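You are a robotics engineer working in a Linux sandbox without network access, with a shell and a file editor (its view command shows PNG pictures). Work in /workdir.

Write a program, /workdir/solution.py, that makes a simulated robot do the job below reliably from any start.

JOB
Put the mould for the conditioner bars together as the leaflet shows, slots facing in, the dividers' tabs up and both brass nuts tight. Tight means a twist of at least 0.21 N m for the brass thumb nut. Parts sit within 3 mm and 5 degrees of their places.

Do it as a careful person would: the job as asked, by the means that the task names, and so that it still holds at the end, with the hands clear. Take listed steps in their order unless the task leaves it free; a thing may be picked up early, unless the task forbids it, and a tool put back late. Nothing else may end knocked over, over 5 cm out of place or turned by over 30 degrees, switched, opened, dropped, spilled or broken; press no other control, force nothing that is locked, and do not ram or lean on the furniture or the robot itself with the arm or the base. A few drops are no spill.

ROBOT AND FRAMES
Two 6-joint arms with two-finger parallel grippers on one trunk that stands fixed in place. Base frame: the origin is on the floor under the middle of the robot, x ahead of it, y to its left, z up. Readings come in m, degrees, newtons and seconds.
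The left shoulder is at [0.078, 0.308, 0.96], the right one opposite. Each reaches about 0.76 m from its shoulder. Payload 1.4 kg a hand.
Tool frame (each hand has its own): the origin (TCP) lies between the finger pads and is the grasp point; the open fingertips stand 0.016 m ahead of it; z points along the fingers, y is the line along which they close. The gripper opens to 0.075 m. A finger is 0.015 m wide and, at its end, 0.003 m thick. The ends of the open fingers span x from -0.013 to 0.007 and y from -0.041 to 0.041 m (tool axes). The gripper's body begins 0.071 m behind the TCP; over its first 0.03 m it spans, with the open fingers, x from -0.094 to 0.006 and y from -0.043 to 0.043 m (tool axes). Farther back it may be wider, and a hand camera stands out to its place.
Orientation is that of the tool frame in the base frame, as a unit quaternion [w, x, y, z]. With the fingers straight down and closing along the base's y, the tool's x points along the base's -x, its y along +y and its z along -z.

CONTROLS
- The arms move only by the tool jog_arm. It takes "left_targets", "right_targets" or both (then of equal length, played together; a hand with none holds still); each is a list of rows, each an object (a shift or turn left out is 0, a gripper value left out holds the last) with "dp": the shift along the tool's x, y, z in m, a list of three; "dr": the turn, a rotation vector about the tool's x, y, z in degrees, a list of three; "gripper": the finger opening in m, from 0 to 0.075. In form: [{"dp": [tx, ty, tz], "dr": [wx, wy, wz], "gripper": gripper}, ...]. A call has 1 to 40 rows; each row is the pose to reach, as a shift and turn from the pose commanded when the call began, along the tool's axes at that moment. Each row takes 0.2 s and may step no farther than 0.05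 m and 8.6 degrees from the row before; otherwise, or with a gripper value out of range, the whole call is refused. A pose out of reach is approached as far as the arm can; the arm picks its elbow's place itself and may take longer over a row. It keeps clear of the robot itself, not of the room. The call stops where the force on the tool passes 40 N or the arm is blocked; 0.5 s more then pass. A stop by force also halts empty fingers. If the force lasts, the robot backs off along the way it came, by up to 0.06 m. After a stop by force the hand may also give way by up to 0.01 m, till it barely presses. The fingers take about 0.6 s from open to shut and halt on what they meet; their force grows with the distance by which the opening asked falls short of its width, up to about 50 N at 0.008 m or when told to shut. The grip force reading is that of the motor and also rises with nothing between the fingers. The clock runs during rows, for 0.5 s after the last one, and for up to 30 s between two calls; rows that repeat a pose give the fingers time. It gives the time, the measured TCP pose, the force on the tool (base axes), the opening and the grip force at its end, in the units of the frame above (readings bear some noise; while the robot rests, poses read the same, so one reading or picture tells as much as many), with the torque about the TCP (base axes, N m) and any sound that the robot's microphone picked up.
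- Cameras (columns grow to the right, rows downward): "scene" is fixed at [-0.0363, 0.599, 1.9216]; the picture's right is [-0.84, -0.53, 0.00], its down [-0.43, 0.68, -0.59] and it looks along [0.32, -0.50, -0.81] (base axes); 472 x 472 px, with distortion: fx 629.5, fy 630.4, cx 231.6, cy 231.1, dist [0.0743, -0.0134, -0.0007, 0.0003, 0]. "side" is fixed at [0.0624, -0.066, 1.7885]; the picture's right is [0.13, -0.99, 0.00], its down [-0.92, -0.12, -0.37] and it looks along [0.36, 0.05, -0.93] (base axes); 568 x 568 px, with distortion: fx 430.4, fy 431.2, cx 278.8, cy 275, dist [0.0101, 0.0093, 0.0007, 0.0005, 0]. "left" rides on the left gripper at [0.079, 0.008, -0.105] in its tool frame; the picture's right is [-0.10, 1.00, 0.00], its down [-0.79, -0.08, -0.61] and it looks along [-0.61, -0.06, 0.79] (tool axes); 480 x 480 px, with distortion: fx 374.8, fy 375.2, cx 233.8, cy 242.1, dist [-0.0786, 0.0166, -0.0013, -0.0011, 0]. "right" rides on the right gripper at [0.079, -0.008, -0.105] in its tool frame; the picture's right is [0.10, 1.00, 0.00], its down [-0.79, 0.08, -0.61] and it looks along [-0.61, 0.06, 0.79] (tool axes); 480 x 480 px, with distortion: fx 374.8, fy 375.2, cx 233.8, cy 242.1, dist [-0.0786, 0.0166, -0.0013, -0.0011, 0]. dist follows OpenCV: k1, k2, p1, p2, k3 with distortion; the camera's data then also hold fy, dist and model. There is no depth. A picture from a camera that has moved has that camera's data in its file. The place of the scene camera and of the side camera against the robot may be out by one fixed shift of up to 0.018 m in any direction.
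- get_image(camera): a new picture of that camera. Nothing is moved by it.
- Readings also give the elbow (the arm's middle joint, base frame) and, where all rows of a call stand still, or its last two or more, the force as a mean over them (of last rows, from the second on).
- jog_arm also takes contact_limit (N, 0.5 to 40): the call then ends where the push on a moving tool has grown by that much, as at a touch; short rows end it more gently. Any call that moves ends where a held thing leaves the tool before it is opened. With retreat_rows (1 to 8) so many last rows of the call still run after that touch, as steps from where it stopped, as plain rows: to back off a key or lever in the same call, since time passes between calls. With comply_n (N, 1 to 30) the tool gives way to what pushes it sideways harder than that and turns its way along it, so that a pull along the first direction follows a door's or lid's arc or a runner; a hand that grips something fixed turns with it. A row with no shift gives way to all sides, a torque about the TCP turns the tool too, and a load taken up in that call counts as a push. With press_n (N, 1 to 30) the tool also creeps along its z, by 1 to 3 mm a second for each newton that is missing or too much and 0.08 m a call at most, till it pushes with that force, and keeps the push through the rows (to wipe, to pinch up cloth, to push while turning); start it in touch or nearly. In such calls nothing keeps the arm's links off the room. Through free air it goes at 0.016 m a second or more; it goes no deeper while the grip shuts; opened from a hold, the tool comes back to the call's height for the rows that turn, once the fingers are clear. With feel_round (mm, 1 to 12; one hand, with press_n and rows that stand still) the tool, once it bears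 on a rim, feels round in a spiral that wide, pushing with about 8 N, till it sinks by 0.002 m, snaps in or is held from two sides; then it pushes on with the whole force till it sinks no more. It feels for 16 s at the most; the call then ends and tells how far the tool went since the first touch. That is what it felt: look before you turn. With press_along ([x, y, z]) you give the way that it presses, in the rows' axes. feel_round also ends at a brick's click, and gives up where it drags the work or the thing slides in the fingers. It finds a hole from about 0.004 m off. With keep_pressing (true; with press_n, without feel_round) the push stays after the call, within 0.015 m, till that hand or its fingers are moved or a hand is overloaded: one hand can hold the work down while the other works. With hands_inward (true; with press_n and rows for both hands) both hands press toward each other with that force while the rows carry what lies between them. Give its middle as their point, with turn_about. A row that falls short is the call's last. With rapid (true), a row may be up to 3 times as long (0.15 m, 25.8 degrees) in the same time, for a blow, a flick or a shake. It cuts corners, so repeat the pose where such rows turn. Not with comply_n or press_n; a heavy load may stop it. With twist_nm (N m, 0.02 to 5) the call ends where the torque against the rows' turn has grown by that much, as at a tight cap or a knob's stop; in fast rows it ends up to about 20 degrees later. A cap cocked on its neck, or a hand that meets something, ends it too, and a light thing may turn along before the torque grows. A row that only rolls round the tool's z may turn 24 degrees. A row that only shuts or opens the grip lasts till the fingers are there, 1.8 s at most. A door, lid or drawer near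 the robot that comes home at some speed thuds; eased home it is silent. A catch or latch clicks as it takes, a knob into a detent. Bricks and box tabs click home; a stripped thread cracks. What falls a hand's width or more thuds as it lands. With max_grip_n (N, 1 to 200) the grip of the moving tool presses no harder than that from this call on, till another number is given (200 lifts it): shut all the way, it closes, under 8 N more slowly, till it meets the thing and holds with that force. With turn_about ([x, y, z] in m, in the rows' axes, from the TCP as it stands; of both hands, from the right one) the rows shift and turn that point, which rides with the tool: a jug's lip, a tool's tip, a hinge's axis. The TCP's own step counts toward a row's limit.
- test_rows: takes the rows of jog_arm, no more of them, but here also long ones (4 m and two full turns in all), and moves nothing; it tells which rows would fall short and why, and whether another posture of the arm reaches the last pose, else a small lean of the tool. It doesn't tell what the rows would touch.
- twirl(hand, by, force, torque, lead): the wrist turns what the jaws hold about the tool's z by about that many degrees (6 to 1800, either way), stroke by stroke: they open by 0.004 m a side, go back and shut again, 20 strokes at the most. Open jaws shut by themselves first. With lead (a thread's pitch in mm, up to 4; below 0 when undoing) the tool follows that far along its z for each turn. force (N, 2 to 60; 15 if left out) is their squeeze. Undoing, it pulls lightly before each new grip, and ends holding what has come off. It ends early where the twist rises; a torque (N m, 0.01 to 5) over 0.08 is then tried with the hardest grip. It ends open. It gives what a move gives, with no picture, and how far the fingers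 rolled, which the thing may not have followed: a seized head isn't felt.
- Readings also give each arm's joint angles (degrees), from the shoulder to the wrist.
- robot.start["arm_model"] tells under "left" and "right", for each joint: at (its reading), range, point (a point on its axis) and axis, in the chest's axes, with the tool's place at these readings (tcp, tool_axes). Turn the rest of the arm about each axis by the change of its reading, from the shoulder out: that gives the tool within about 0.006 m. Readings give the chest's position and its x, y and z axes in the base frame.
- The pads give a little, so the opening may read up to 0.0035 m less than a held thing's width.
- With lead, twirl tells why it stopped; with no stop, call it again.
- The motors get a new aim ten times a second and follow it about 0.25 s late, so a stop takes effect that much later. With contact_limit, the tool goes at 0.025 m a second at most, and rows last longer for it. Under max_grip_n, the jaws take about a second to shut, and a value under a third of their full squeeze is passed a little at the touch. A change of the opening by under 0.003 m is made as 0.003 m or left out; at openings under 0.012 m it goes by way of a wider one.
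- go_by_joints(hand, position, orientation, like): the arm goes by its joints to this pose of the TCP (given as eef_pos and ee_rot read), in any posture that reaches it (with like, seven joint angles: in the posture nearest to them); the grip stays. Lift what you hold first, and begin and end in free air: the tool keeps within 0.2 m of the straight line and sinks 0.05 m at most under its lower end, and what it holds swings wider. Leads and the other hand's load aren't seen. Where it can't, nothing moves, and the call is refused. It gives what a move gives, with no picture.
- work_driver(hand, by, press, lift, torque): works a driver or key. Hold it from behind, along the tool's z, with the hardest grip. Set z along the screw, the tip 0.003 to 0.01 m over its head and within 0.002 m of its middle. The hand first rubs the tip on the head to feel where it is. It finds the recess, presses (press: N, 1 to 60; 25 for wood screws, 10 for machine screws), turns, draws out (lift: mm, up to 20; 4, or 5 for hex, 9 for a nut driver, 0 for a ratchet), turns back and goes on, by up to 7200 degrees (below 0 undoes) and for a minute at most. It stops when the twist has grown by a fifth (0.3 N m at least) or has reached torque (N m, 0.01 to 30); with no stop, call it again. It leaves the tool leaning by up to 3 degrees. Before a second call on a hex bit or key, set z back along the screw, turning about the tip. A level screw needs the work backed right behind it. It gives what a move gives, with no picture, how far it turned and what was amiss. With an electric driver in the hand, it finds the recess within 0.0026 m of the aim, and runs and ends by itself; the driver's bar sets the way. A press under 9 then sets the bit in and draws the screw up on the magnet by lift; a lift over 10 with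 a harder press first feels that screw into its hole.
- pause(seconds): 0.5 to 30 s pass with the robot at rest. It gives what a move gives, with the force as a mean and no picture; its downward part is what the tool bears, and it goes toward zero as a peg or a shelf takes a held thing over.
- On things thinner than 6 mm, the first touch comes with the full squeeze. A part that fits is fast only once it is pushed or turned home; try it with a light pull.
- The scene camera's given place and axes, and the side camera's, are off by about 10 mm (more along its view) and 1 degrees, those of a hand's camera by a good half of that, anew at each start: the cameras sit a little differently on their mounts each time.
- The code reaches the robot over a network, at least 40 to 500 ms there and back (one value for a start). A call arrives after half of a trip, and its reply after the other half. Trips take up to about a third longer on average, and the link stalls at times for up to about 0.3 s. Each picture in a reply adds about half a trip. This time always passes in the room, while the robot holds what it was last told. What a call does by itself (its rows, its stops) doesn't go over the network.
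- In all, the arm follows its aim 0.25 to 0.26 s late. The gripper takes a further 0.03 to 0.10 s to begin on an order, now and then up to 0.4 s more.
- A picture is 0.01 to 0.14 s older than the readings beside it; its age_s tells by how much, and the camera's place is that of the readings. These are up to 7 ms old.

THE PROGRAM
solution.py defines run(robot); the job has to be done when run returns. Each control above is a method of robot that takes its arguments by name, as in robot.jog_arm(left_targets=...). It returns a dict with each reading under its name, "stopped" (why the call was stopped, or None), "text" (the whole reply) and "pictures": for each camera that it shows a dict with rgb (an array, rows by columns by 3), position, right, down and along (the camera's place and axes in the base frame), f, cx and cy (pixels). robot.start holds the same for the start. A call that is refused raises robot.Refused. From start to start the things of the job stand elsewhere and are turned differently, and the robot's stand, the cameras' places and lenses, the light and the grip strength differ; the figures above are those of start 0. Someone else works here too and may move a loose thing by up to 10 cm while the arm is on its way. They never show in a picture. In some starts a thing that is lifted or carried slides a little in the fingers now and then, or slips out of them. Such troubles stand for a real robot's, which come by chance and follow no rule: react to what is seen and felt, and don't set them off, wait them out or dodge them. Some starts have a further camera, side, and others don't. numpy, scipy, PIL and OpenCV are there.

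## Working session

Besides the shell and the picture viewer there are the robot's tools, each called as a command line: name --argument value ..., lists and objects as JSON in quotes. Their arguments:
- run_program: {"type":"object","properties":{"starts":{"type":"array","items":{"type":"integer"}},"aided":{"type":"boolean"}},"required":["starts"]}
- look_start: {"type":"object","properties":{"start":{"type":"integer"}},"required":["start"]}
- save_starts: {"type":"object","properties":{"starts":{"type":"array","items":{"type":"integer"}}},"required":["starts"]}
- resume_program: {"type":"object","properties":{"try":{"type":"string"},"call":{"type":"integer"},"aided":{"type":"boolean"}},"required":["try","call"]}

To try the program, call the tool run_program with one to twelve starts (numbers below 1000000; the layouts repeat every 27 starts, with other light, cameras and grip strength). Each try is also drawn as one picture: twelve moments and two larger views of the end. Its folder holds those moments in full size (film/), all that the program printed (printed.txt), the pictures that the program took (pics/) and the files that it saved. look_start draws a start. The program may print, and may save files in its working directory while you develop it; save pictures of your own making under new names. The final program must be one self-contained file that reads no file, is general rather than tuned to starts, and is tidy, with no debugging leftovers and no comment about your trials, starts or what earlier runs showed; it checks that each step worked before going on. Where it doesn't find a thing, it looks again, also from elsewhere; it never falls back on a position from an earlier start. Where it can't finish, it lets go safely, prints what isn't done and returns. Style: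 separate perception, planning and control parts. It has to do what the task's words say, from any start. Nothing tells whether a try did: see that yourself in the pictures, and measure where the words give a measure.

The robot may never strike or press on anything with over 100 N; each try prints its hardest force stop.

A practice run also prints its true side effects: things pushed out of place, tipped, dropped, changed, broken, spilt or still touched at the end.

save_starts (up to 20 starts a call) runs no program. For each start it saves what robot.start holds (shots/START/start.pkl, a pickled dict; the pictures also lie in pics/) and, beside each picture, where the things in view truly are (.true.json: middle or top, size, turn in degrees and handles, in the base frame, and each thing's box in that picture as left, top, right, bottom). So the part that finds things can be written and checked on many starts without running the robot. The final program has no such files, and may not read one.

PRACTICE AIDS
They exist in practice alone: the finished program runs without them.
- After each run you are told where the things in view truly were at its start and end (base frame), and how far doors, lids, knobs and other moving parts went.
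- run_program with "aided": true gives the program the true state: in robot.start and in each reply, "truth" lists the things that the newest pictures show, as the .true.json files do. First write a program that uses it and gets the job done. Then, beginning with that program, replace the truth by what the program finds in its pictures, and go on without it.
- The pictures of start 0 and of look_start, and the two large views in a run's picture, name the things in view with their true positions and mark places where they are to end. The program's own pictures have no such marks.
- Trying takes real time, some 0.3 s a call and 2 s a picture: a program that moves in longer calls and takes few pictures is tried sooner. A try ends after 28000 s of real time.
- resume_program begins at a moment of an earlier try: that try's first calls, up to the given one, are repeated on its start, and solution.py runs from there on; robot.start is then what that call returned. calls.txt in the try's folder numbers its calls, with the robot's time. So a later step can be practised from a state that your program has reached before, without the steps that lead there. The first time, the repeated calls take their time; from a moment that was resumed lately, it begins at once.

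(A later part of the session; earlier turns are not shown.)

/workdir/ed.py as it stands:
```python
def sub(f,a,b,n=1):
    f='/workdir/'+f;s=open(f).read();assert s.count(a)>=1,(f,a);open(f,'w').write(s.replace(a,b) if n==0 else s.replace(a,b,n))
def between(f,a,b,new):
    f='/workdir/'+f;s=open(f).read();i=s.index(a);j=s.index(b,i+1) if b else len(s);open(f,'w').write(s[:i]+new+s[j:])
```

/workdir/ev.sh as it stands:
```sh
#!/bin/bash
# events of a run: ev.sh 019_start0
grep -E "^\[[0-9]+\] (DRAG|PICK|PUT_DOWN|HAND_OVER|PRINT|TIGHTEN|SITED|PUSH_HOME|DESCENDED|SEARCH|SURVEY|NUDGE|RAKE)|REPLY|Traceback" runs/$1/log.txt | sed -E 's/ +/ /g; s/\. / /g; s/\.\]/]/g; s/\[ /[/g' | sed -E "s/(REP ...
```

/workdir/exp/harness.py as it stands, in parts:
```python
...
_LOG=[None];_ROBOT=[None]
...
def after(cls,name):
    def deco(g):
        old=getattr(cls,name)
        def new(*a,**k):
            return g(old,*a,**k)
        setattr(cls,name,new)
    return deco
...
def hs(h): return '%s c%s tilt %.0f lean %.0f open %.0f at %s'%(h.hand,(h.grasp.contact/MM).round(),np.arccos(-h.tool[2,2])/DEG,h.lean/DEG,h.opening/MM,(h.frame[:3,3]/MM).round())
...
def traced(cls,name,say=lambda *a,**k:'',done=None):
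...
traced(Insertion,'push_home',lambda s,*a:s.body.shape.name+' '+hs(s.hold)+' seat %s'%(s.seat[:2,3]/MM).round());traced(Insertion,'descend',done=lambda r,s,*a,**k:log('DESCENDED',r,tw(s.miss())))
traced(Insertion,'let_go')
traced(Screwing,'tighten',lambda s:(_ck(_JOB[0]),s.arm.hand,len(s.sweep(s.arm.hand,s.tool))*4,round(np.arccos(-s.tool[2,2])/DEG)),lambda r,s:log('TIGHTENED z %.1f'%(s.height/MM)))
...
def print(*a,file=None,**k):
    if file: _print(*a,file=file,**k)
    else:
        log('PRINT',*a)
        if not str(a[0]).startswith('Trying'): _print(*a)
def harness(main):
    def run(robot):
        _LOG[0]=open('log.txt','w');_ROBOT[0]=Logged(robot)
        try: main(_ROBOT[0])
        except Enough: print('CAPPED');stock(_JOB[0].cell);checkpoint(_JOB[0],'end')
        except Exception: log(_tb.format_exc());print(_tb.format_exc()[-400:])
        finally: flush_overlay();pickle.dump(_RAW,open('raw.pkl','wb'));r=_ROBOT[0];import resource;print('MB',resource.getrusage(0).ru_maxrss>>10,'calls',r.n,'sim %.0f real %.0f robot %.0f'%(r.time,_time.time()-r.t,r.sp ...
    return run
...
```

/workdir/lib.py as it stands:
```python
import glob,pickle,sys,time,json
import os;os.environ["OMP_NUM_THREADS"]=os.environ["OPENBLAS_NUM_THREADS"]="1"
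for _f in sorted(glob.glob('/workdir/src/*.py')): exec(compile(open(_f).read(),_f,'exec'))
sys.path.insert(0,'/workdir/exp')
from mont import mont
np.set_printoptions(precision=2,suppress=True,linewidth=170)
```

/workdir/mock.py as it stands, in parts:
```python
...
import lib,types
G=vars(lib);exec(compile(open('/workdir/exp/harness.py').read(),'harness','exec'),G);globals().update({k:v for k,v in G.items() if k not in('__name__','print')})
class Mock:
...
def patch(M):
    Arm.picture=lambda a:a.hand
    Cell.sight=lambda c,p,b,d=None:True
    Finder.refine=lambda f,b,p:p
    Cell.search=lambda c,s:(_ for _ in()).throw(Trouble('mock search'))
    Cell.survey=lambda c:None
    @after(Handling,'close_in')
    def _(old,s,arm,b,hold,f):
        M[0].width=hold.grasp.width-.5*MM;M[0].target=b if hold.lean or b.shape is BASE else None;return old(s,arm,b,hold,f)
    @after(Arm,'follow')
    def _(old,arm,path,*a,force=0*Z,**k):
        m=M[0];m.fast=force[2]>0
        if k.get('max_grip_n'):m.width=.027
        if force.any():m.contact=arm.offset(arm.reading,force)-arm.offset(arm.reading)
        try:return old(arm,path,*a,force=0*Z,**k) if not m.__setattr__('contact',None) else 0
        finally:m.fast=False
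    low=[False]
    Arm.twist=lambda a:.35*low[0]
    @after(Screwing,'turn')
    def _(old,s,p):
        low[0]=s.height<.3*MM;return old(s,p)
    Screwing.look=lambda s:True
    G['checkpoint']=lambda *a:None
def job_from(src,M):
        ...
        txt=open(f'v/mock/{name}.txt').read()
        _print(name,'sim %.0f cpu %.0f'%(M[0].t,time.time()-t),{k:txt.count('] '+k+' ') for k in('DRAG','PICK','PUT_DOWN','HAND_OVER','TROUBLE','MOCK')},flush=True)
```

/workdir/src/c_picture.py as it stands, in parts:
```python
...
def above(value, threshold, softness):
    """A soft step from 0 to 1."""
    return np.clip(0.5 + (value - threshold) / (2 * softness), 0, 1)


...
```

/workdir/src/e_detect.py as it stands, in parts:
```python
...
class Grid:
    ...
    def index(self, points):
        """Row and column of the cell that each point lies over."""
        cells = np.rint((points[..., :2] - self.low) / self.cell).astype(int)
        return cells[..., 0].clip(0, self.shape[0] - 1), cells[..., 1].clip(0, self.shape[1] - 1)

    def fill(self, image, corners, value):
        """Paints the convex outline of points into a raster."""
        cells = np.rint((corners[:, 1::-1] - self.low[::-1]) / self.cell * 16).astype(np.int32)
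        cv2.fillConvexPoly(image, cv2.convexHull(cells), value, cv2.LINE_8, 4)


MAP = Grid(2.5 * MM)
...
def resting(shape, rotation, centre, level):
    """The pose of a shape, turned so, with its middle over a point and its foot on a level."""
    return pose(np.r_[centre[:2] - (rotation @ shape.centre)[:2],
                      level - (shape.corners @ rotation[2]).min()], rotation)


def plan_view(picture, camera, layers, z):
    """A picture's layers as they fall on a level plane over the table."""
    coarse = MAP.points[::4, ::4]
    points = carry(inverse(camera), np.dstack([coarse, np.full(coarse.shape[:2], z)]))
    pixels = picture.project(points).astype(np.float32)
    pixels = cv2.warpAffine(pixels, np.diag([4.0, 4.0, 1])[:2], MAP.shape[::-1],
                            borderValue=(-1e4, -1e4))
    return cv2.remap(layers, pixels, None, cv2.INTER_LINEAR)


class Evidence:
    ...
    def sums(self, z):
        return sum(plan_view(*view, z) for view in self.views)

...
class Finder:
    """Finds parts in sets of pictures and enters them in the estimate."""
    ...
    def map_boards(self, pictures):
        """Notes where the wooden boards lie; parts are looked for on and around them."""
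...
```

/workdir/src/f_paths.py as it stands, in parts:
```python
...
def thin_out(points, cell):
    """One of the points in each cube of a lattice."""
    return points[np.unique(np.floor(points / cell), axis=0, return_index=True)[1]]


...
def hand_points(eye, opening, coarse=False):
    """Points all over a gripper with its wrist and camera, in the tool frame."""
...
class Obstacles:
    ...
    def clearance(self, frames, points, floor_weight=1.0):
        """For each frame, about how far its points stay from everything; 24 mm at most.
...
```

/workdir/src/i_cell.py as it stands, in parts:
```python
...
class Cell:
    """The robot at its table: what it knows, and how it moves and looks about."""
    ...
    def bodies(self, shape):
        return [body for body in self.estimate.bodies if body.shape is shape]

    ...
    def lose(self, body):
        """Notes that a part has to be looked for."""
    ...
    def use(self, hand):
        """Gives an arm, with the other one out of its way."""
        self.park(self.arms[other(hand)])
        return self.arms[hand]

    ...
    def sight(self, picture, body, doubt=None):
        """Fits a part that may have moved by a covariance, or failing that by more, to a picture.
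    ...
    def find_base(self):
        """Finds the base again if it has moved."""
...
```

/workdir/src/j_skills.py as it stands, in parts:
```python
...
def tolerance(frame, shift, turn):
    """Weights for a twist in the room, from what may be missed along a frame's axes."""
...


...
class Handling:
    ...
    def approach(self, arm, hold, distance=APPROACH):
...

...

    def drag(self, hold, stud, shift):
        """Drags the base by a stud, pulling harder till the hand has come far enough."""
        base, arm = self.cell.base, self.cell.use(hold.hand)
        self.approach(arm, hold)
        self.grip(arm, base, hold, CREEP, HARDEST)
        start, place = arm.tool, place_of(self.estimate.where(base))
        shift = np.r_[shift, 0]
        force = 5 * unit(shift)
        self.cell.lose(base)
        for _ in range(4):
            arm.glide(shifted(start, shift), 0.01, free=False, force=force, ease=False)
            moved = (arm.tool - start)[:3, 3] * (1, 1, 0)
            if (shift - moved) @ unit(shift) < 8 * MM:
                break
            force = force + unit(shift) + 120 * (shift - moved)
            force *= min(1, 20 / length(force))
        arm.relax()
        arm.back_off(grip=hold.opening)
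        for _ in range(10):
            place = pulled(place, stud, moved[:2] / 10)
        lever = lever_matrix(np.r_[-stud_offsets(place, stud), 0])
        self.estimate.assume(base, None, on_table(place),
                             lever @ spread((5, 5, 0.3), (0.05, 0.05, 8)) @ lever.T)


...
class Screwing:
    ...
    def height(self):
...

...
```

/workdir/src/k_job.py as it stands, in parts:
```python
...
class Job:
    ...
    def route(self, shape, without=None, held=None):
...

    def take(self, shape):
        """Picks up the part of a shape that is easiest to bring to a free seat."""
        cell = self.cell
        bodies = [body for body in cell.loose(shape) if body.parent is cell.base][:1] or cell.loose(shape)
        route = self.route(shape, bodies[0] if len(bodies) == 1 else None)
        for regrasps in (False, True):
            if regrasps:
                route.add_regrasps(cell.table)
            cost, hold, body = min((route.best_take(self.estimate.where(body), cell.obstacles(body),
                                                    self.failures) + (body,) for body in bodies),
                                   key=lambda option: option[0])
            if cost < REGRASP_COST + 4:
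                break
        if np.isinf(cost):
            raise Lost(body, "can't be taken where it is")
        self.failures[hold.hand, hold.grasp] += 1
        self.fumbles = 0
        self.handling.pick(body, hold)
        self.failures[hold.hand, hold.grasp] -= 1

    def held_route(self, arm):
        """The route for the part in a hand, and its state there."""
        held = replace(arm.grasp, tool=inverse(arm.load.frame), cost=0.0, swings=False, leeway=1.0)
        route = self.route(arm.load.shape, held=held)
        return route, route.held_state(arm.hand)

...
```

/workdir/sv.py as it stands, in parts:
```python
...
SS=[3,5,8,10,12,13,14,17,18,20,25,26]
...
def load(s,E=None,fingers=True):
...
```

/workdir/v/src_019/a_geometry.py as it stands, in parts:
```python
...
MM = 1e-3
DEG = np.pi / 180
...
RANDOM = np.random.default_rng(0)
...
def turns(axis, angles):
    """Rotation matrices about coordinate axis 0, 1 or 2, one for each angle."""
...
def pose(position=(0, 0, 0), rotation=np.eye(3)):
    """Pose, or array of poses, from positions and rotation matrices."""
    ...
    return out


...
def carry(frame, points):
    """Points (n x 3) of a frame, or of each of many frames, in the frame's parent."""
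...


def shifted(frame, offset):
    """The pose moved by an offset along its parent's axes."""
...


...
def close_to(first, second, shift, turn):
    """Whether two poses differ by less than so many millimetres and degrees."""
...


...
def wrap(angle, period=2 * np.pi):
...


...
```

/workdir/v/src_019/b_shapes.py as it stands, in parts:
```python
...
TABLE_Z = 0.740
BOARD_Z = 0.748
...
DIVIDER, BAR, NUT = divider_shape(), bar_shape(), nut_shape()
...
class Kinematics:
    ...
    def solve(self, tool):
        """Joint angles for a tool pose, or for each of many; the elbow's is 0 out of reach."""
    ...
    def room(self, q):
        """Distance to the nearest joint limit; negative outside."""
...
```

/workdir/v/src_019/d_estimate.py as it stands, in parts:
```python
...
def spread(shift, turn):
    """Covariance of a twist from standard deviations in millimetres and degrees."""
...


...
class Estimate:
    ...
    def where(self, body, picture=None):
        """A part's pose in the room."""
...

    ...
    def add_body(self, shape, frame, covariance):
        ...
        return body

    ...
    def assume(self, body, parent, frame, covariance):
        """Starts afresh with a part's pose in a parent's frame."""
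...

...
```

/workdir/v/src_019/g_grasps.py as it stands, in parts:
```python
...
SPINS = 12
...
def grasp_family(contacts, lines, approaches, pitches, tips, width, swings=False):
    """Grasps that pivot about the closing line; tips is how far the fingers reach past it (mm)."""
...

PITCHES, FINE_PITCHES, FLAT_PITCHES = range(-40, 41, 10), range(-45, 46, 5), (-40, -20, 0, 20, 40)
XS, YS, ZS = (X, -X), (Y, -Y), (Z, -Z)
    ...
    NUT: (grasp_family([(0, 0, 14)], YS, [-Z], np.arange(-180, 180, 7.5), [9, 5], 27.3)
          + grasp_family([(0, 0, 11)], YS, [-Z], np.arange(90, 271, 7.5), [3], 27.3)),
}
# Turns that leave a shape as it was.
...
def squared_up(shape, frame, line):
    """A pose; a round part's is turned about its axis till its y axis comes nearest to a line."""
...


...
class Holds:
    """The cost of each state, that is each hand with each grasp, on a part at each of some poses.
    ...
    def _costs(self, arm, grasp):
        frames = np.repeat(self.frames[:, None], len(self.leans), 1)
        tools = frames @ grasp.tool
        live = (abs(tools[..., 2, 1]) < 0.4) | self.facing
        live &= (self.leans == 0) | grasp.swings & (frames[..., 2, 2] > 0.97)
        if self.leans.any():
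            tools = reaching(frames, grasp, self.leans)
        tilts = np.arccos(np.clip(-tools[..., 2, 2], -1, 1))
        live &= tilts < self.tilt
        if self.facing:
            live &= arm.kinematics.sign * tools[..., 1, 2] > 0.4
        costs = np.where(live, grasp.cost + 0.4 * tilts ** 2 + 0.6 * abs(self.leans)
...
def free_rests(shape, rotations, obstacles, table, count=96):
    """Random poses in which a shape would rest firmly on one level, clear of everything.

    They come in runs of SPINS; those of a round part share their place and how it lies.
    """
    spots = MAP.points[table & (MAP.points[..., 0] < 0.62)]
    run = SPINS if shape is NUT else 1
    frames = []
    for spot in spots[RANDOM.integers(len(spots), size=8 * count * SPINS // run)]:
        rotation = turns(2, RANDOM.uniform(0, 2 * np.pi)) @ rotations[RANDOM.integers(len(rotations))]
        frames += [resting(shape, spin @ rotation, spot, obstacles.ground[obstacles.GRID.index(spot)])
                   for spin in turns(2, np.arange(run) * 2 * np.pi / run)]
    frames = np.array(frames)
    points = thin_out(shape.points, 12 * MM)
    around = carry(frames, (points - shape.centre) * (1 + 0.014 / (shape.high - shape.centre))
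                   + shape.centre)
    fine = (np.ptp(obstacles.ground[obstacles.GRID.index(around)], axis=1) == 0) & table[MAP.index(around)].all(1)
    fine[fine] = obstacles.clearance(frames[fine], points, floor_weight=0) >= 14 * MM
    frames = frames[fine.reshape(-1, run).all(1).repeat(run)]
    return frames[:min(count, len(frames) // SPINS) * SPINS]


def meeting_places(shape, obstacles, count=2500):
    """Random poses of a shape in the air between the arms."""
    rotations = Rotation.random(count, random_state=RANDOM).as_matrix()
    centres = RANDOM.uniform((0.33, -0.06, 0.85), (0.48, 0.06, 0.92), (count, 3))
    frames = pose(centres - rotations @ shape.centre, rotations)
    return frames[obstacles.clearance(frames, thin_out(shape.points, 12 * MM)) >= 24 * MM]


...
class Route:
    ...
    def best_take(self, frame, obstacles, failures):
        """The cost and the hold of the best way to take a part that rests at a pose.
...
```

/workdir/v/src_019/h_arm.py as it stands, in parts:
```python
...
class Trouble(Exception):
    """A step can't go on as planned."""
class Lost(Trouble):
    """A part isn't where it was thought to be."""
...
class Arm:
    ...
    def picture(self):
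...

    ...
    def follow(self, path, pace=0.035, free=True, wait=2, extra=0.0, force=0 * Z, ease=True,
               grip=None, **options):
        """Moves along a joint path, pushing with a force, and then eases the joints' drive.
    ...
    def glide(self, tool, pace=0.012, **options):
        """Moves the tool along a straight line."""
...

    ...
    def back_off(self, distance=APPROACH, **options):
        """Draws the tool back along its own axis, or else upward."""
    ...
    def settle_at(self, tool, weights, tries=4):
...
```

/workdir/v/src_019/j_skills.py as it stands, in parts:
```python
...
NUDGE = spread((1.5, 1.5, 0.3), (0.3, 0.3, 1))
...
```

View /workdir/v/a.png

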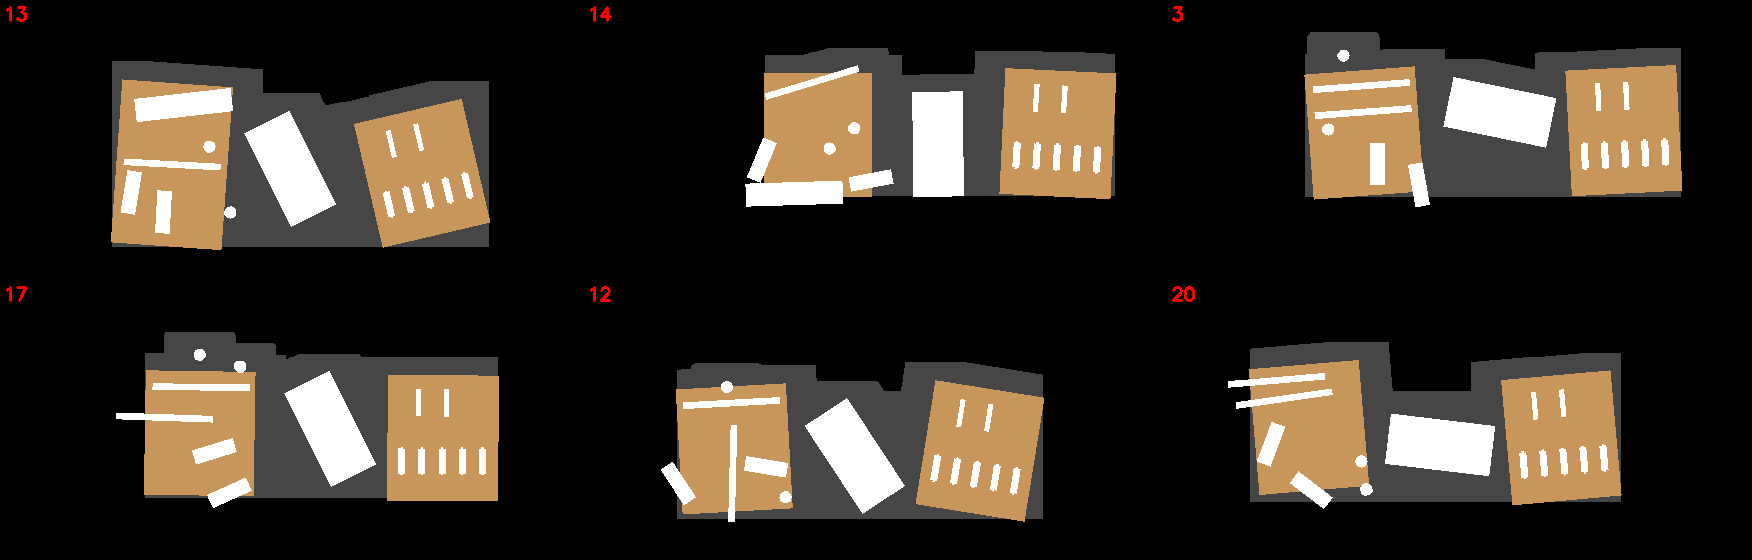

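```bash
cd /workdir && python3 - <<'E'
import json,collections
C=collections.Counter()
for s in range(27):
  for t in json.load(open(f'/workdir/shots/{s}/pics/000_scene.true.json'))['things']:
    if 'board' in t['name']: C[tuple(t['size'])]+=1
    else: C[t['name']]+=1
print(C)
E
sed -n '/^class Evidence/,/^def candidates/p' src/e_detect.py; sed -n 1,22p src/e_detect.py; sed -n '/    def find(/,$p' src/e_detect.py; cat t6.py sv.py
```

```text
Counter({'pink divider': 135, 'slotted side': 54, 'end wall': 54, 'clamp bar': 54, 'brass thumb nut': 54, 'mould base': 27, (0.27, 0.31, 0.022): 24, (0.27, 0.31, 0.008): 17, 'folded teal t-shirt': 8, 'folded grey t-shirt': 3})
class Evidence:
    """For each spot over the table, the share of pictures that show a material there.

    Parts that are known already explain their own colour, and hide what lies behind them.
    """

    def __init__(self, estimate, pictures, material, likely=1.0):
        self.views, self.levels, self.likely = [], {}, likely
        for picture in pictures:
            colour = picture.material(material)
            known = estimate.scenery(picture)[3:]
            explained = silhouette(picture, [k for k in known if k[0].material == material], 2)
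            clear = ~silhouette(picture, estimate.gripper(picture), 6) & ~explained
            clear &= ~silhouette(picture, known) | (colour > 0.5)
            self.views.append((picture, estimate.camera(picture),
                               np.dstack([colour * clear, clear]).astype(np.float32)))

    def sums(self, z):
        return sum(plan_view(*view, z) for view in self.views)

    def at(self, z):
        key = round(z / (4 * MM))
        if key not in self.levels:
            sums = self.sums(key * 4 * MM)
            self.levels[key] = self.likely * sums[..., 0] / (sums[..., 1] + 0.3)
        return self.levels[key]


def footprint_kernel(shape, rotation, height):
    """Weights that favour a shape's section at a height over its foot, and not its surround."""
    half = int((shape.radius + 16 * MM) / MAP.cell)
    fine = (np.stack(np.indices((4 * half + 2,) * 2), -1) - 2 * half - 0.5) * MAP.cell / 2
    points = carry(inverse(resting(shape, rotation, np.zeros(2), 0)),
                   np.dstack([fine, np.full(fine.shape[:2], height)]))
    inside = np.minimum.reduce([solid.depth(points) for solid in shape.solids
                                if solid.material == shape.material]) < 0.5 * MM
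    if shape is BASE:
        inside &= shape.depth(points + 3 * MM * Z) > 0
    inside = cv2.resize(inside.astype(np.float32), (2 * half + 1,) * 2, interpolation=cv2.INTER_AREA)
    grown = [cv2.dilate(inside, np.ones((k, k), np.uint8)) > 0.1 for k in (3, 9)]
    surround = grown[1] & ~grown[0]
    return (inside / inside.sum() - 0.6 * surround / surround.sum()).astype(np.float32)


def candidates(evidence, shape, rotation, level, count):
# ======================================================================================
# Perception: finding parts anywhere on the table
# ======================================================================================

class Grid:
    """A raster over the table; rows run along x and columns along y."""

    def __init__(self, cell, low=(0.18, -0.80), high=(0.88, 0.66)):
        self.cell, self.low = cell, np.array(low)
        self.shape = tuple(np.ceil((np.array(high) - low) / cell).astype(int))
        self.points = np.stack(np.indices(self.shape), -1) * cell + self.low

    def index(self, points):
        """Row and column of the cell that each point lies over."""
        cells = np.rint((points[..., :2] - self.low) / self.cell).astype(int)
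        return cells[..., 0].clip(0, self.shape[0] - 1), cells[..., 1].clip(0, self.shape[1] - 1)

    def fill(self, image, corners, value):
        """Paints the convex outline of points into a raster."""
        cells = np.rint((corners[:, 1::-1] - self.low[::-1]) / self.cell * 16).astype(np.int32)
        cv2.fillConvexPoly(image, cv2.convexHull(cells), value, cv2.LINE_8, 4)

    def find(self, shape, pictures, wanted=1, least=0.33):
        """Enters instances of a shape that the estimate doesn't hold yet, and gives them."""
        found = []
        level = TABLE_Z if shape is BASE else BOARD_Z - 2 * MM
        for bar, groups in ((0.5, RESTS[shape][:1]), (least, RESTS[shape])):
            while len(found) < wanted:
                evidence = Evidence(self.estimate, pictures, shape.material, self.likely)
                options = [(rotations, centre, yaw) for rotations in groups
                           for score, centre, yaw in candidates(evidence, shape, rotations[0], level, 4)
                           if score > 0.1]
                body = self.best_option(shape, options, pictures, bar)
                if body is None:
                    break
                found.append(body)
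        return found

    def best_option(self, shape, options, pictures, least):
        """Enters the best of some (rotations, middle, yaw) at which a shape may rest."""
        body = self.estimate.add_body(shape, pose(), spread(1, 1))
        best_merit, best = least, None
        for rotations, centre, yaw in options:
            body.in_holder = shape is DIVIDER and rotations[0] is UPRIGHT
            quality, guess = self.best_pose(body, self.guesses(shape, rotations, centre, yaw), pictures)
            if quality > best_merit:
                best_merit, best = quality, (guess, body.in_holder)
            if best_merit > 0.5:
                break
        if best is None:
            self.estimate.forget(body)
            return None
        self.estimate.assume(body, None, *best[0])
        body.in_holder = best[1]
        self.confirm(body, self.best_views(body, pictures, 5))
        return body

    def refine(self, body, pictures):
        """Takes in a part's clearest fits first, since each narrows the search for the next."""
        waiting = list(pictures)
        for least in (0.8, 0.72, 0.6):
            for picture in list(waiting):
                fit = self.estimate.fit(picture, body, attempts=5)
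                if convincing(fit) and fit.edges > least:
                    self.estimate.accept(picture, body, fit)
                    waiting.remove(picture)
        return [picture for picture in pictures if picture not in waiting]

    def find_base(self, pictures):
        """Finds the base in its clearest picture; the other pictures then set both arms right."""
        def area(picture):
            return Evidence(self.estimate, [picture], BASE.material).sums(BOARD_Z)[..., 0].sum()

        def score(picture):
            evidence = Evidence(self.estimate, [picture], BASE.material)
            return max([0] + [match[0] for match in candidates(evidence, BASE, UPRIGHT, TABLE_Z, 1)])

        for first in sorted(sorted(pictures, key=area)[-10:], key=score, reverse=True)[:5]:
            saved = self.estimate.snapshot()
            for base in self.find(BASE, [first], least=0.42):
                views = self.best_views(base, [p for p in pictures if p is not first], 14)
                used = self.refine(base, views)
                if all(sum(p.hand == hand for p in used) > sum(p.hand == hand for p in views) / 2
                       for hand in HANDS):
                    return base
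                self.estimate.restore(saved)
                self.estimate.forget(base)
        return None

    def find_again(self, base, pictures):
        """Finds the base after it has moved, with all that stands on it; tells whether it did."""
        estimate = self.estimate
        mould = [body for body in estimate.bodies if base in (body, body.parent)]
        estimate.bodies = [body for body in estimate.bodies if body not in mould]
        twins = self.find(BASE, pictures, least=0.2)
        estimate.bodies += mould
        for twin in twins:
            estimate.forget(twin)
            turn = wrap(heading(twin.frame) - heading(base.frame), np.pi) + heading(base.frame)
            estimate.assume(base, None, pose(np.r_[twin.frame[:2, 3], TABLE_Z], turns(2, turn)),
                            spread((4, 4, 0.3), (0.05, 0.05, 2)))
            return len(self.refine(base, pictures)) > 1
        return False
from sv import *
import io,contextlib
def one(s):
  o=io.StringIO()
  with contextlib.redirect_stdout(o):
    E,P=load(s);t0=time.time();F=Finder(E);F.find_base(P);F.map_boards(P);print('start',s,'base %.1f'%(time.time()-t0),end=' ')
    for sh,n in((SIDE,2),(WALL,2),(DIVIDER,5),(BAR,2),(NUT,2)):
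        t0=time.time()
        F.find(sh,P,n)
        print(sh.name,'%.1f'%(time.time()-t0),end=' ')
    print();report(E,truths(s))
    cv2.imwrite(f'v/boards{s}.png',F.boards.astype('u1')*255)
  return o.getvalue()
if __name__=='__main__':
  from multiprocessing import Pool;cv2.setNumThreads(1)
  for o in Pool(2).map(one,list(map(int,sys.argv[1:])) or SS):print(o,end='')
from dev import *
SS=[3,5,8,10,12,13,14,17,18,20,25,26]
def truths(s):
    return [t for t in json.load(open(f'shots/{s}/pics/000_scene.true.json'))['things'] if t['name'] in NAMES]
def load(s,E=None,fingers=True):
    M,PP=pickle.load(open(f'runs/008_start{s}/x.pkl','rb'));E=E or Estimate();P=[]
    for h in HANDS:
        if E.arms[h].joints is None: E.note_joints(h,polar_posture(Kinematics(h),*PARKING))
    for p in PP:
        h=p[0];E.note_joints(h,p[5]);E.arms[h].lag=p[3];E.arms[h].opening=p[1];P.append(E.add_picture(h,p[4]['pictures'][h]))
        if fingers and sum(q.hand==h for q in P) in(1,2,5,9):
            f=E.fit_fingers(P[-1])
            if f.edges>.7:E.accept(P[-1],None,f)
    return E,P
def report(E,T,full=False):
    used=set();bad=0;out=[]
    for b in E.bodies:
        F=E.where(b);c=carry(F,b.shape.centre[None])[0];ts=[t for t in T if NAMES[t['name']] is b.shape]
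        if not ts: continue
        t=min(ts,key=lambda t:length(c-t['centre']));used.add(id(t));d=(c-t['centre'])/MM;tilt=np.arccos(F[2,2])/DEG
        dy=wrap(heading(F)-heading(truth_pose(t)[1]),np.pi)/DEG*(b.shape is not NUT);out.append(d)
        if full or b.shape is BASE or length(d-out[0])>7 or abs(tilt-t['tilt'])>8 or abs(dy)>4 or getattr(b,'merit',1)<.45: print('  %-9s m%.2f'%(b.shape.name,getattr(b,'merit',0)),d.round(1),'yaw %.1f'%dy,'tilt %.0f/%d'%(tilt,t['tilt']))
    m=[(t['name'],t['centre'],t['tilt']) for t in T if id(t) not in used]
    if m:print('  missing',m)
    return np.array(out)
```

```bash
cd /workdir && python3 - <<'E'
from ed import *
between('src/e_detect.py',"        wood = (sums[..., 0] > 0.5 * sums[..., 1])","        self.boards = boards > 0","""        wood = ((sums[..., 0] - 0.4 * sums[..., 1]) / (sums[..., 1] + 0.3)).astype(np.float32)
        offsets = (np.stack(np.indices((181, 181)), -1) - 90) * MAP.cell
        boards = np.zeros(MAP.shape, np.uint8)
        for _ in range(2):
            matches = []
            for rotation in turns(2, np.arange(0, 180, 1.5) * DEG)[:, :2, :2]:
                depth = (BOARD_SIZE / 2 - abs(offsets @ rotation)).min(-1)
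                kernel = 2 * above(depth, 0, MAP.cell) - above(depth, -8 * MM, MAP.cell)
                match = cv2.filter2D(wood * (1 - boards), -1, kernel.astype(np.float32),
                                     borderType=cv2.BORDER_CONSTANT)
                matches.append((match.max(), MAP.points.reshape(-1, 2)[match.argmax()], rotation))
            score, centre, rotation = max(matches, key=lambda match: match[0])
            if score * MAP.cell ** 2 > 0.08 * BOARD_SIZE.prod():
                signs = np.array(list(itertools.product((-0.5, 0.5), repeat=2)))
                MAP.fill(boards, centre + signs * BOARD_SIZE @ rotation.T, 1)
""")
E
grep -n "BOARD_Z =\|BOARD_Z\b.*=.*0.748" src/*.py; grep -n "^def above" -A4 src/*.py
```

```text
src/b_shapes.py:6:BOARD_Z = 0.748
src/c_picture.py:18:def above(value, threshold, softness):
src/c_picture.py-19-    """A soft step from 0 to 1."""
src/c_picture.py-20-    return np.clip(0.5 + (value - threshold) / (2 * softness), 0, 1)
src/c_picture.py-21-
src/c_picture.py-22-
```

```bash
cd /workdir && sed -i '6a BOARD_SIZE = np.array([0.31, 0.27])' src/b_shapes.py && cat > t46.py <<'E'
from sv import *
def one(s):
    E,P=load(s);F=Finder(E);F.find_base(P);t=time.time();F.map_boards(P);t=time.time()-t;o=[]
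    T={(round(t['centre'][1],2)):t for p in ('scene','left','right','side') if os.path.exists(f'shots/{s}/pics/000_{p}.true.json') for t in json.load(open(f'shots/{s}/pics/000_{p}.true.json'))['things'] if 'board' in t['name']}
    n,lab=cv2.connectedComponents(F.boards.astype('u1'))
    for k in range(1,n):
        (x,y),(w,h),a=cv2.minAreaRect(MAP.points[lab==k].astype('f4'))
        for b in T.values():
            if abs(b['centre'][1]-y)<.1:o.append(((np.array([x,y])-b['centre'][:2])/MM).round(0).tolist()+[round(wrap((a-b['yaw'])*DEG,np.pi/2)/DEG,1).item()])
    return s,n-1,o,round(t,1)
from multiprocessing import Pool;cv2.setNumThreads(1)
for o in Pool(2).map(one,SS):print(*o)
E
nproc; python3 t46.py
```

```text
2multiprocessing.pool.RemoteTraceback: 
"""
Traceback (most recent call last):
  File "/workdir/t46.py", line 9, in one
    if abs(b['centre'][1]-y)<.1:o.append(((np.array([x,y])-b['centre'][:2])/MM).round(0).tolist()+[round(wrap((a-b['yaw'])*DEG,np.pi/2)/DEG,1).item()])
                                                                                                   ^^^^^^^^^^^^^^^^^^^^^^^^^^^^^^^^^^^^^^^^^^^^^^^^
AttributeError: 'float' object has no attribute 'item'
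"""

The above exception was the direct cause of the following exception:

Traceback (most recent call last):
  File "/workdir/t46.py", line 12, in <module>
    for o in Pool(2).map(one,SS):print(*o)
             ~~~~~~~~~~~^^^^^^^^
AttributeError: 'float' object has no attribute 'item'
```

```bash
cd /workdir && sed -i 's/,1).item()\])/,1)])/' t46.py && python3 t46.py
```

```text
3 2 [] 2.1
5 2 [[1.0, -1.0, -0.0], [0.0, 2.0, 0.5]] 2.4
8 2 [[-2.0, -2.0, -0.0], [-1.0, 1.0, 0.5]] 2.0
10 2 [[-3.0, 1.0, 0.0], [-2.0, 0.0, 1.0]] 2.4
12 2 [[1.0, -5.0, 0.0], [-1.0, 2.0, 0.0]] 2.3
13 2 [[0.0, 1.0, -0.5], [0.0, -5.0, -1.0]] 2.3
14 2 [] 2.4
17 2 [] 2.3
18 2 [[0.0, -2.0, 1.0], [-2.0, 2.0, 0.0]] 2.2
20 2 [[-1.0, -2.0, -0.5], [1.0, 1.0, -0.5]] 2.3
25 2 [[-2.0, -1.0, -0.0], [-3.0, 4.0, 0.0]] 2.4
26 2 [[-3.0, 0.0, 0.5], [3.0, -4.0, 0.0]] 2.1
```

```bash
cd /workdir && sed -n '/^JOINT_LOW/,$p' src/b_shapes.py; rm v/job*.pkl; cat > t47.py <<'E'
from mock import *;from mock import _LOG
_LOG[0]=open('/dev/null','w')
for s in ('3','13','5'):
  job=job_from(s,[0]);st=job.estimate.arms['left'];K=st.kinematics;o=[]
  for z,tip,roll in((14,5,0),(17,3,0),(18,3,0),(16,5,15),(17,4,15),(17,5,28),(18,4,28),(18,4,40)):
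    P=hand_points(st.eye,.044);best=(0,0,0)
    for tilt in range(40,70,1):
        R=turns(1,-tilt*DEG)@np.diag([-1.,1,-1])@turns(2,roll*DEG);c=np.array([0,0,z*MM])+(tip-16)*MM*R[:,2]
        W=P@R.T+c
        if W[P[:,2]<-.05,2].min()<0.001: continue
        rs=np.arange(.6,.8,.002);tools=pose(K.origin*(1,1,0)+np.c_[rs,0*rs,0*rs+.748]+c,R)
        ok=K.room(K.solve(tools))>3*DEG
        if ok.any(): best=max(best,(round(rs[ok].max()+K.origin[0]-.06,3),tilt,round(W[P[:,2]>-.05,2].min()/MM)))
    o.append((z,tip,roll,float(best[0]),*best[1:]))
  print(s,o)
E
python3 t47.py
```

```text
JOINT_LOW = np.array([-120, -88, 32, -88, 2, -118]) * DEG
JOINT_HIGH = np.array([120, 118, 175, 88, 178, 118]) * DEG
UPPER_ARM, FOREARM, WRIST_LINK = 0.264, np.array([0.245, 0, 0.06]), 0.074
TCP_FROM_WRIST = np.array([0.044, 0, 0.1662])
TOOL_AXES = np.array([[0, 0, 1.0], [0, 1, 0], [-1, 0, 0]])
# The weights, in N, of upper arm, forearm, wrist and hand that each joint bears.
LINK_WEIGHTS = np.array([12.0, 10, 5, 7]) * (np.arange(6)[:, None] <= (1, 2, 3, 5))


class Kinematics:
    """One arm; the left one is the mirror image of the right one."""

    def __init__(self, hand):
        self.sign = 1.0 if hand == "right" else -1.0
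        self.origin = np.array([0.06, -0.3 * self.sign, 0.96])
        self.limits = np.array([JOINT_LOW, JOINT_HIGH])

    def chain(self, q):
        """The tool's pose, and each joint's axis and a point on it."""
        s = self.sign
        slew = turns(2, s * q[..., 0])
        upper = slew @ turns(1, q[..., 1])
        fore = upper @ turns(1, q[..., 2] - np.pi / 2)
        link = fore @ turns(1, q[..., 3])
        hand = link @ turns(2, -s * (q[..., 4] - np.pi / 2)) @ turns(0, s * q[..., 5]) @ TOOL_AXES
        shoulder = self.origin + 0.02 * slew[..., 0]
        elbow = shoulder + UPPER_ARM * upper[..., 2]
        pitch = elbow + fore @ FOREARM
        wrist = pitch + WRIST_LINK * link[..., 0]
        axes = [s * slew[..., 2], slew[..., 1], slew[..., 1], slew[..., 1],
                -s * link[..., 2], s * hand[..., 2]]
        points = [self.origin + 0 * shoulder, shoulder, elbow, pitch, wrist, wrist]
        return pose(wrist + hand @ TCP_FROM_WRIST, hand), np.stack(axes, -2), np.stack(points, -2)

    def tool(self, q):
        return self.chain(q)[0]

    def solve(self, tool):
        """Joint angles for a tool pose, or for each of many; the elbow's is 0 out of reach."""
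        wrist = tool[..., :3, 3] - tool[..., :3, :3] @ TCP_FROM_WRIST - self.origin
        slew = np.arctan2(wrist[..., 1], wrist[..., 0])
        local = turns(2, -slew) @ tool[..., :3, :3]
        pitch = np.arctan2(-local[..., 2, 2], local[..., 0, 2])
        swing = np.arcsin(np.clip(local[..., 1, 2], -1, 1))
        x = length(wrist[..., :2]) - 0.02 - WRIST_LINK * np.cos(pitch)
        z = wrist[..., 2] + WRIST_LINK * np.sin(pitch)
        l1, l2, crank = UPPER_ARM, length(FOREARM), np.arctan2(FOREARM[2], FOREARM[0])
        cosine = (x * x + z * z - l1 * l1 - l2 * l2) / (2 * l1 * l2)
        bend = np.arccos(np.clip(cosine, -1, 1))
        shoulder = np.arctan2(x, z) - np.arctan2(l2 * np.sin(bend), l1 + l2 * np.cos(bend))
        elbow = bend + crank
        roll = turns(2, -swing) @ turns(1, -pitch) @ local
        return np.stack([self.sign * slew, shoulder, np.where(cosine < 1, elbow, 0),
                         pitch - shoulder - elbow + np.pi / 2, np.pi / 2 - self.sign * swing,
                         self.sign * np.arctan2(roll[..., 2, 1], roll[..., 1, 1])], -1)

    def gravity_torque(self, q):
        """Rough torque of the links' weight about each joint, in N m."""
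        tool, axes, points = self.chain(q)
        centres = np.array([(points[1] + points[2]) / 2, (points[2] + points[3]) / 2, points[4],
                            0.55 * points[4] + 0.45 * tool[:3, 3]])
        levers = LINK_WEIGHTS @ centres - LINK_WEIGHTS.sum(1, keepdims=True) * points
        return axes[:, 1] * levers[:, 0] - axes[:, 0] * levers[:, 1]

    def room(self, q):
        """Distance to the nearest joint limit; negative outside."""
        return np.minimum(q - self.limits[0], self.limits[1] - q).min(-1)
3 [(14, 5, 0, 0.7, 53, 5), (17, 3, 0, 0.706, 54, 9), (18, 3, 0, 0.706, 54, 10), (16, 5, 15, 0.704, 54, 3), (17, 4, 15, 0.708, 55, 4), (17, 5, 28, 0.716, 57, 0), (18, 4, 28, 0.718, 58, 1), (18, 4, 40, 0.728, 61, -2)]
13 [(14, 5, 0, 0.703, 54, 5), (17, 3, 0, 0.707, 55, 9), (18, 3, 0, 0.707, 55, 10), (16, 5, 15, 0.705, 55, 2), (17, 4, 15, 0.707, 55, 4), (17, 5, 28, 0.717, 58, 0), (18, 4, 28, 0.717, 58, 1), (18, 4, 40, 0.729, 62, -2)]
5 [(14, 5, 0, 0.701, 53, 5), (17, 3, 0, 0.705, 54, 9), (18, 3, 0, 0.705, 54, 10), (16, 5, 15, 0.707, 55, 2), (17, 4, 15, 0.709, 55, 4), (17, 5, 28, 0.717, 58, 0), (18, 4, 28, 0.719, 58, 1), (18, 4, 40, 0.731, 62, -2)]
```

```bash
cd /workdir && python3 - <<'E'
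from ed import *
sub('src/g_grasps.py','''PITCHES, FINE_PITCHES,''','''def far_nut_grasps():
    """Grasps for a nut at the end of the reach: high on its head, or with the camera rolled aside."""
    def family(z, pitches, tip, width):
        return grasp_family([(0, 0, z)], (Y, -Y), [-Z], pitches + [-pitch for pitch in pitches], [tip], width)

    rolled = [replace(grasp, tool=grasp.tool @ pose(rotation=turns(2, roll * DEG)), cost=1.0)
              for grasp in family(17.5, [54, 58], 5, 30) for roll in (-28, 28)]
    grasps = rolled + family(16, [49, 53], 4, 27.3) + family(8, [128, 131, 134], 4, 27.3)
    return [replace(grasp, cost=grasp.cost + 1) for grasp in grasps]


PITCHES, FINE_PITCHES,''')
sub('src/g_grasps.py',"np.arange(90, 271, 7.5), [3], 27.3)),","np.arange(90, 271, 7.5), [3], 27.3)\n          + far_nut_grasps()),")
sub('src/g_grasps.py',"(abs(tools[..., 2, 1]) < 0.4) | self.facing","(abs(tools[..., 2, 1]) < 0.42) | self.facing")
between('src/g_grasps.py',"    spots = MAP.points[table &","def meeting_places","""    spots = MAP.points[table & (MAP.points[..., 0] < 0.62)]
    run = SPINS if shape is NUT else 1
    spins = np.arange(run) * 2 * np.pi / run
    points = thin_out(shape.points, 12 * MM)
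    widened = (points - shape.centre) * (1 + 0.012 / (shape.high - shape.centre)) + shape.centre
    found = np.zeros((0, 4, 4))
    for _ in range(40):
        tries = 2400 // run
        places = spots[RANDOM.integers(len(spots), size=tries)].repeat(run, 0)
        turned = (turns(2, (RANDOM.uniform(0, 2 * np.pi, (tries, 1)) + spins).ravel())
                  @ np.array(rotations)[RANDOM.integers(len(rotations), size=tries)].repeat(run, 0))
        frames = resting(shape, turned, places, obstacles.ground[obstacles.GRID.index(places)])
        around = carry(frames, widened)
        fine = np.ptp(obstacles.ground[obstacles.GRID.index(around)], axis=1) == 0
        fine &= table[MAP.index(around)].all(1)
        fine[fine] = obstacles.clearance(frames[fine], points, floor_weight=0) >= 14 * MM
        found = np.vstack([found, frames[fine.reshape(-1, run).all(1).repeat(run)]])
        if len(found) >= count * SPINS:
            break
    return found[:min(count, len(found) // SPINS) * SPINS]


""")
between('src/e_detect.py',"    return pose(np.r_[centre[:2] - (rotation @ shape.centre)[:2],","def plan_view","""    height = level - (rotation[..., 2, :] @ shape.corners.T).min(-1)
    place = centre[..., :2] - (rotation @ shape.centre)[..., :2]
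    return pose(np.concatenate([place, height[..., None]], -1), rotation)


""")
open('/workdir/src/g_push.py','w').write('''# ======================================================================================
# Planning: pushing a part that can't be taken where it lies
# ======================================================================================

PUSH_STEP = 0.01


def pushers(height, breadth):
    """The parted fingers behind a part that they push along x; the origin is under its rear edge."""
    family = []
    for pitch, side in itertools.product(range(-48, 49, 8), (1, -1)):
        tips = np.array([-12 * MM - height * max(np.tan(pitch * DEG), 0), 0,
                         min(3 * MM, height / 4) + 7 * MM * abs(np.sin(pitch * DEG))])
        family += grasp_family([tips / MM], [side * Y], [-Z], [side * pitch], [0], min(breadth / 2 / MM, 60))
    return family


def pushes_along(arms, obstacles, table, shape, frame, bearing):
    """Yields the pushes of a part in one direction.

    Each is its cost, the part's pose after it, the hold that it begins with, and the tool's poses.
    """
    def ground(points):
        return obstacles.ground[obstacles.GRID.index(points)]

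    axes, points = turns(2, bearing), thin_out(shape.points, 8 * MM)
    corners = carry(frame, shape.corners) @ axes
    low, size = corners.min(0), np.ptp(corners, axis=0)
    shifts = np.outer(np.arange(15) * PUSH_STEP, axes[:, 0])
    frames, rears = shifted(frame, shifts), pose(axes @ (low + size * Y / 2) + shifts, axes)
    behind = np.array(list(itertools.product((-35, -20, -5), (-25, 0, 25), [0]))) * MM
    rears[:, 2, 3] = ground(carry(rears, behind * (1, min(size[1] / 0.1, 1), 1))).max(1)
    holds = Holds(arms, obstacles, rears, pushers(size[2], size[1]), np.zeros(1))
    costs = np.maximum.accumulate(holds.costs)
    under = carry(frames, points)
    levels, gaps = ground(under), obstacles.clearance(frames, points, floor_weight=0)
    supported = table[MAP.index(under)].mean(1)
    fine = (gaps >= min(gaps[0], 4 * MM)) & (supported >= min(supported[0], 0.8))
    for end in (3, 5, 7, 9, 11, 14):
        state = costs[end].argmin()
        if fine[:end + 1].all() and np.isfinite(costs[end, state]):
            climbs, straddles = levels[:end + 1].max() > low[2] + 3 * MM, np.ptp(levels[end]) > 0
            level = BOARD_Z if np.median(levels[end]) > TABLE_Z else TABLE_Z
            hold = holds.hold(0, state)
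            yield (costs[end, state] + 0.05 * end + 3 * climbs + straddles,
                   shifted(frames[end], (level - low[2]) * Z), hold, rears[:end + 1] @ hold.grasp.tool)


def plan_push(arms, obstacles, table, shape, frame, worth):
    """The best push of a low part, as pushes_along gives it, or None.

    worth gives the cost of going on from a pose of the part.
    """
    if np.ptp(carry(frame, shape.corners)[:, 2]) > 0.036:
        return None
    bearings = [np.arctan2(axis[1], axis[0]) + turn for axis in frame[:3, :3].T if abs(axis[2]) < 0.3
                for turn in (0, np.pi)]
    if shape is NUT:
        bearings = np.arange(0, 360, 20) * DEG
    pushes = [push for bearing in bearings
              for push in pushes_along(arms, obstacles, table, shape, frame, bearing)]
    totals = np.array([push[0] + worth(push[1]) for push in pushes])
    return pushes[totals.argmin()] if np.isfinite(totals).any() else None
''')
sub('src/j_skills.py','''    def drag(self, hold, stud, shift):''','''    def push(self, body, hold, tools):
        """Pushes a part along the table with the fingertips, till the way ends or it sticks."""
        arm, planned = self.cell.use(hold.hand), self.estimate.where(body)
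        self.approach(arm, hold)
        if not self.cell.sight(arm.picture(), body, NUDGE):
            raise Lost(body)
        if not close_to(planned, squared_up(body.shape, self.estimate.where(body), planned[:3, 1]), 10, 12):
            raise Trouble(f"the {body.shape.name} has moved")
        tools = shifted(tools, (self.estimate.where(body) - planned)[:3, 3])
        ahead = hold.frame[:3, 0]
        arm.glide(tools[0], free=False)
        arm.settle_at(tools[0], tolerance(hold.frame, (3, 3, 1.2), 3), tries=3)
        for step in range(1, len(tools), 3):
            way = tools[step:step + 3]
            arm.follow(arm.kinematics.solve(way), 0.006, free=False, force=1.5 * ahead, ease=False)
            if (way[-1] - arm.tool)[:3, 3] @ ahead > 12 * MM:
                break
        self.estimate.assume(body, None, shifted(planned, (arm.tool - tools[0])[:3, 3]), NUDGE)
        arm.glide(shifted(arm.tool, 4 * MM * Z - 8 * MM * ahead), free=False)
        arm.back_off()
        self.cell.lose(body)

    def drag(self, hold, stud, shift):''')
sub('src/k_job.py','''        if np.isinf(cost):
            raise Lost(body, "can't be taken where it is")
''','''        if np.isinf(cost):
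            return self.shift_part(route, bodies)
''')
sub('src/k_job.py','''    def held_route(self, arm):''','''    def shift_part(self, route, bodies):
        """Pushes one of some parts to where it can be taken."""
        for body in bodies:
            obstacles = self.cell.obstacles(body)
            push = plan_push(self.estimate.arms, obstacles, self.cell.table, body.shape, self.estimate.where(body),
                             lambda frame: route.best_take(frame, obstacles, self.failures)[0])
            if push and body.parent is None:
                return self.handling.push(body, *push[2:])
        raise Lost(bodies[0], "can't be taken where it is")

    def held_route(self, arm):''')
sub('exp/harness.py',"traced(Insertion,'let_go')","traced(Insertion,'let_go');traced(Handling,'push',lambda s,b,h,t:b.shape.name+' '+hs(h)+' by %s'%((t[-1]-t[0])[:3,3]/MM).round())")
sub('ev.sh',"NUDGE|RAKE","PUSH ")
sub('mock.py',"""    Cell.search=lambda c,s:(_ for _ in()).throw(Trouble('mock search'))
""","""    lost=[]
    @after(Cell,'lose')
    def _(old,c,b):
        if b is not c.base and b in c.estimate.bodies and b.parent is None:lost.append((b.shape,b.frame,b.in_holder))
        old(c,b)
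    def search(c,s):
        c.last_seen.pop(s,0)
        if not lost: raise Trouble('mock search')
        while lost:
            sh,F,h=lost.pop();c.estimate.add_body(sh,F,spread(1,1)).in_holder=h
    Cell.search=search
    @after(Handling,'push')
    def _(old,s,b,*a): M[0].target=b;return old(s,b,*a)
""")
sub('mock.py',"'HAND_OVER','TROUBLE'","'HAND_OVER','PUSH','TROUBLE'")
E
cat build.py lib.py; (python3 mock.py 13 3 17 14 > /tmp/m1.txt 2>&1 &) ; python3 mock.py 18 20 12 > /tmp/m2.txt 2>&1; sleep 20; cat /tmp/m1.txt /tmp/m2.txt
```

```text
import glob,sys
def source(extra=None):
    parts=[open(f).read().strip('\n') for f in sorted(glob.glob('/workdir/src/*.py'))]
    if extra: parts+=[open(e).read().strip('\n') for e in extra]
    return '\n\n\n'.join(parts)+'\n'
if __name__=='__main__':
    open('/workdir/solution.py','w').write(source(sys.argv[1:]))
import glob,pickle,sys,time,json
import os;os.environ["OMP_NUM_THREADS"]=os.environ["OPENBLAS_NUM_THREADS"]="1"
for _f in sorted(glob.glob('/workdir/src/*.py')): exec(compile(open(_f).read(),_f,'exec'))
sys.path.insert(0,'/workdir/exp')
from mont import mont
np.set_printoptions(precision=2,suppress=True,linewidth=170)
The mould is assembled.
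13 sim 936 cpu 94 {'DRAG': 1, 'PICK': 15, 'PUT_DOWN': 2, 'HAND_OVER': 1, 'PUSH': 1, 'TROUBLE': 0, 'MOCK': 1}
Traceback (most recent call last):
  File "/workdir/mock.py", line 97, in <module>
    try:job.run()
        ~~~~~~~^^
  File "harness", line 50, in new
  File "harness", line 116, in _
  File "/workdir/src/k_job.py", line 19, in run
    self.persist(partial(self.fit_parts, shape), 10 + 2 * len(seats))
    ~~~~~~~~~~~~^^^^^^^^^^^^^^^^^^^^^^^^^^^^^^^^^^^^^^^^^^^^^^^^^^^^^
  File "/workdir/src/k_job.py", line 35, in persist
    return step()
  File "harness", line 50, in new
  File "harness", line 125, in _
lib.Enough

3 sim 206 cpu 16 {'DRAG': 1, 'PICK': 10, 'PUT_DOWN': 0, 'HAND_OVER': 0, 'PUSH': 0, 'TROUBLE': 10, 'MOCK': 0}
Traceback (most recent call last):
  File "/workdir/mock.py", line 97, in <module>
    try:job.run()
        ~~~~~~~^^
  File "harness", line 50, in new
  File "harness", line 116, in _
  File "/workdir/src/k_job.py", line 19, in run
    self.persist(partial(self.fit_parts, shape), 10 + 2 * len(seats))
    ~~~~~~~~~~~~^^^^^^^^^^^^^^^^^^^^^^^^^^^^^^^^^^^^^^^^^^^^^^^^^^^^^
  File "/workdir/src/k_job.py", line 35, in persist
    return step()
  File "harness", line 50, in new
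  File "harness", line 125, in _
lib.Enough

17 sim 275 cpu 20 {'DRAG': 3, 'PICK': 11, 'PUT_DOWN': 0, 'HAND_OVER': 0, 'PUSH': 0, 'TROUBLE': 10, 'MOCK': 10}
Traceback (most recent call last):
  File "/workdir/mock.py", line 97, in <module>
    try:job.run()
        ~~~~~~~^^
  File "harness", line 50, in new
  File "harness", line 116, in _
  File "/workdir/src/k_job.py", line 19, in run
    self.persist(partial(self.fit_parts, shape), 10 + 2 * len(seats))
    ~~~~~~~~~~~~^^^^^^^^^^^^^^^^^^^^^^^^^^^^^^^^^^^^^^^^^^^^^^^^^^^^^
  File "/workdir/src/k_job.py", line 35, in persist
    return step()
  File "harness", line 50, in new
  File "harness", line 125, in _
lib.Enough

18 sim 292 cpu 20 {'DRAG': 4, 'PICK': 10, 'PUT_DOWN': 0, 'HAND_OVER': 0, 'PUSH': 0, 'TROUBLE': 10, 'MOCK': 0}
Traceback (most recent call last):
  File "/workdir/mock.py", line 97, in <module>
    try:job.run()
        ~~~~~~~^^
  File "harness", line 50, in new
  File "harness", line 116, in _
  File "/workdir/src/k_job.py", line 19, in run
    self.persist(partial(self.fit_parts, shape), 10 + 2 * len(seats))
    ~~~~~~~~~~~~^^^^^^^^^^^^^^^^^^^^^^^^^^^^^^^^^^^^^^^^^^^^^^^^^^^^^
  File "/workdir/src/k_job.py", line 35, in persist
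    return step()
  File "harness", line 50, in new
  File "harness", line 125, in _
lib.Enough

20 sim 142 cpu 19 {'DRAG': 0, 'PICK': 10, 'PUT_DOWN': 0, 'HAND_OVER': 0, 'PUSH': 0, 'TROUBLE': 10, 'MOCK': 0}
Traceback (most recent call last):
  File "/workdir/mock.py", line 97, in <module>
    try:job.run()
        ~~~~~~~^^
  File "harness", line 50, in new
  File "harness", line 116, in _
  File "/workdir/src/k_job.py", line 19, in run
    self.persist(partial(self.fit_parts, shape), 10 + 2 * len(seats))
    ~~~~~~~~~~~~^^^^^^^^^^^^^^^^^^^^^^^^^^^^^^^^^^^^^^^^^^^^^^^^^^^^^
  File "/workdir/src/k_job.py", line 35, in persist
    return step()
  File "harness", line 50, in new
  File "harness", line 125, in _
lib.Enough

12 sim 219 cpu 67 {'DRAG': 2, 'PICK': 11, 'PUT_DOWN': 0, 'HAND_OVER': 0, 'PUSH': 0, 'TROUBLE': 10, 'MOCK': 0}
```

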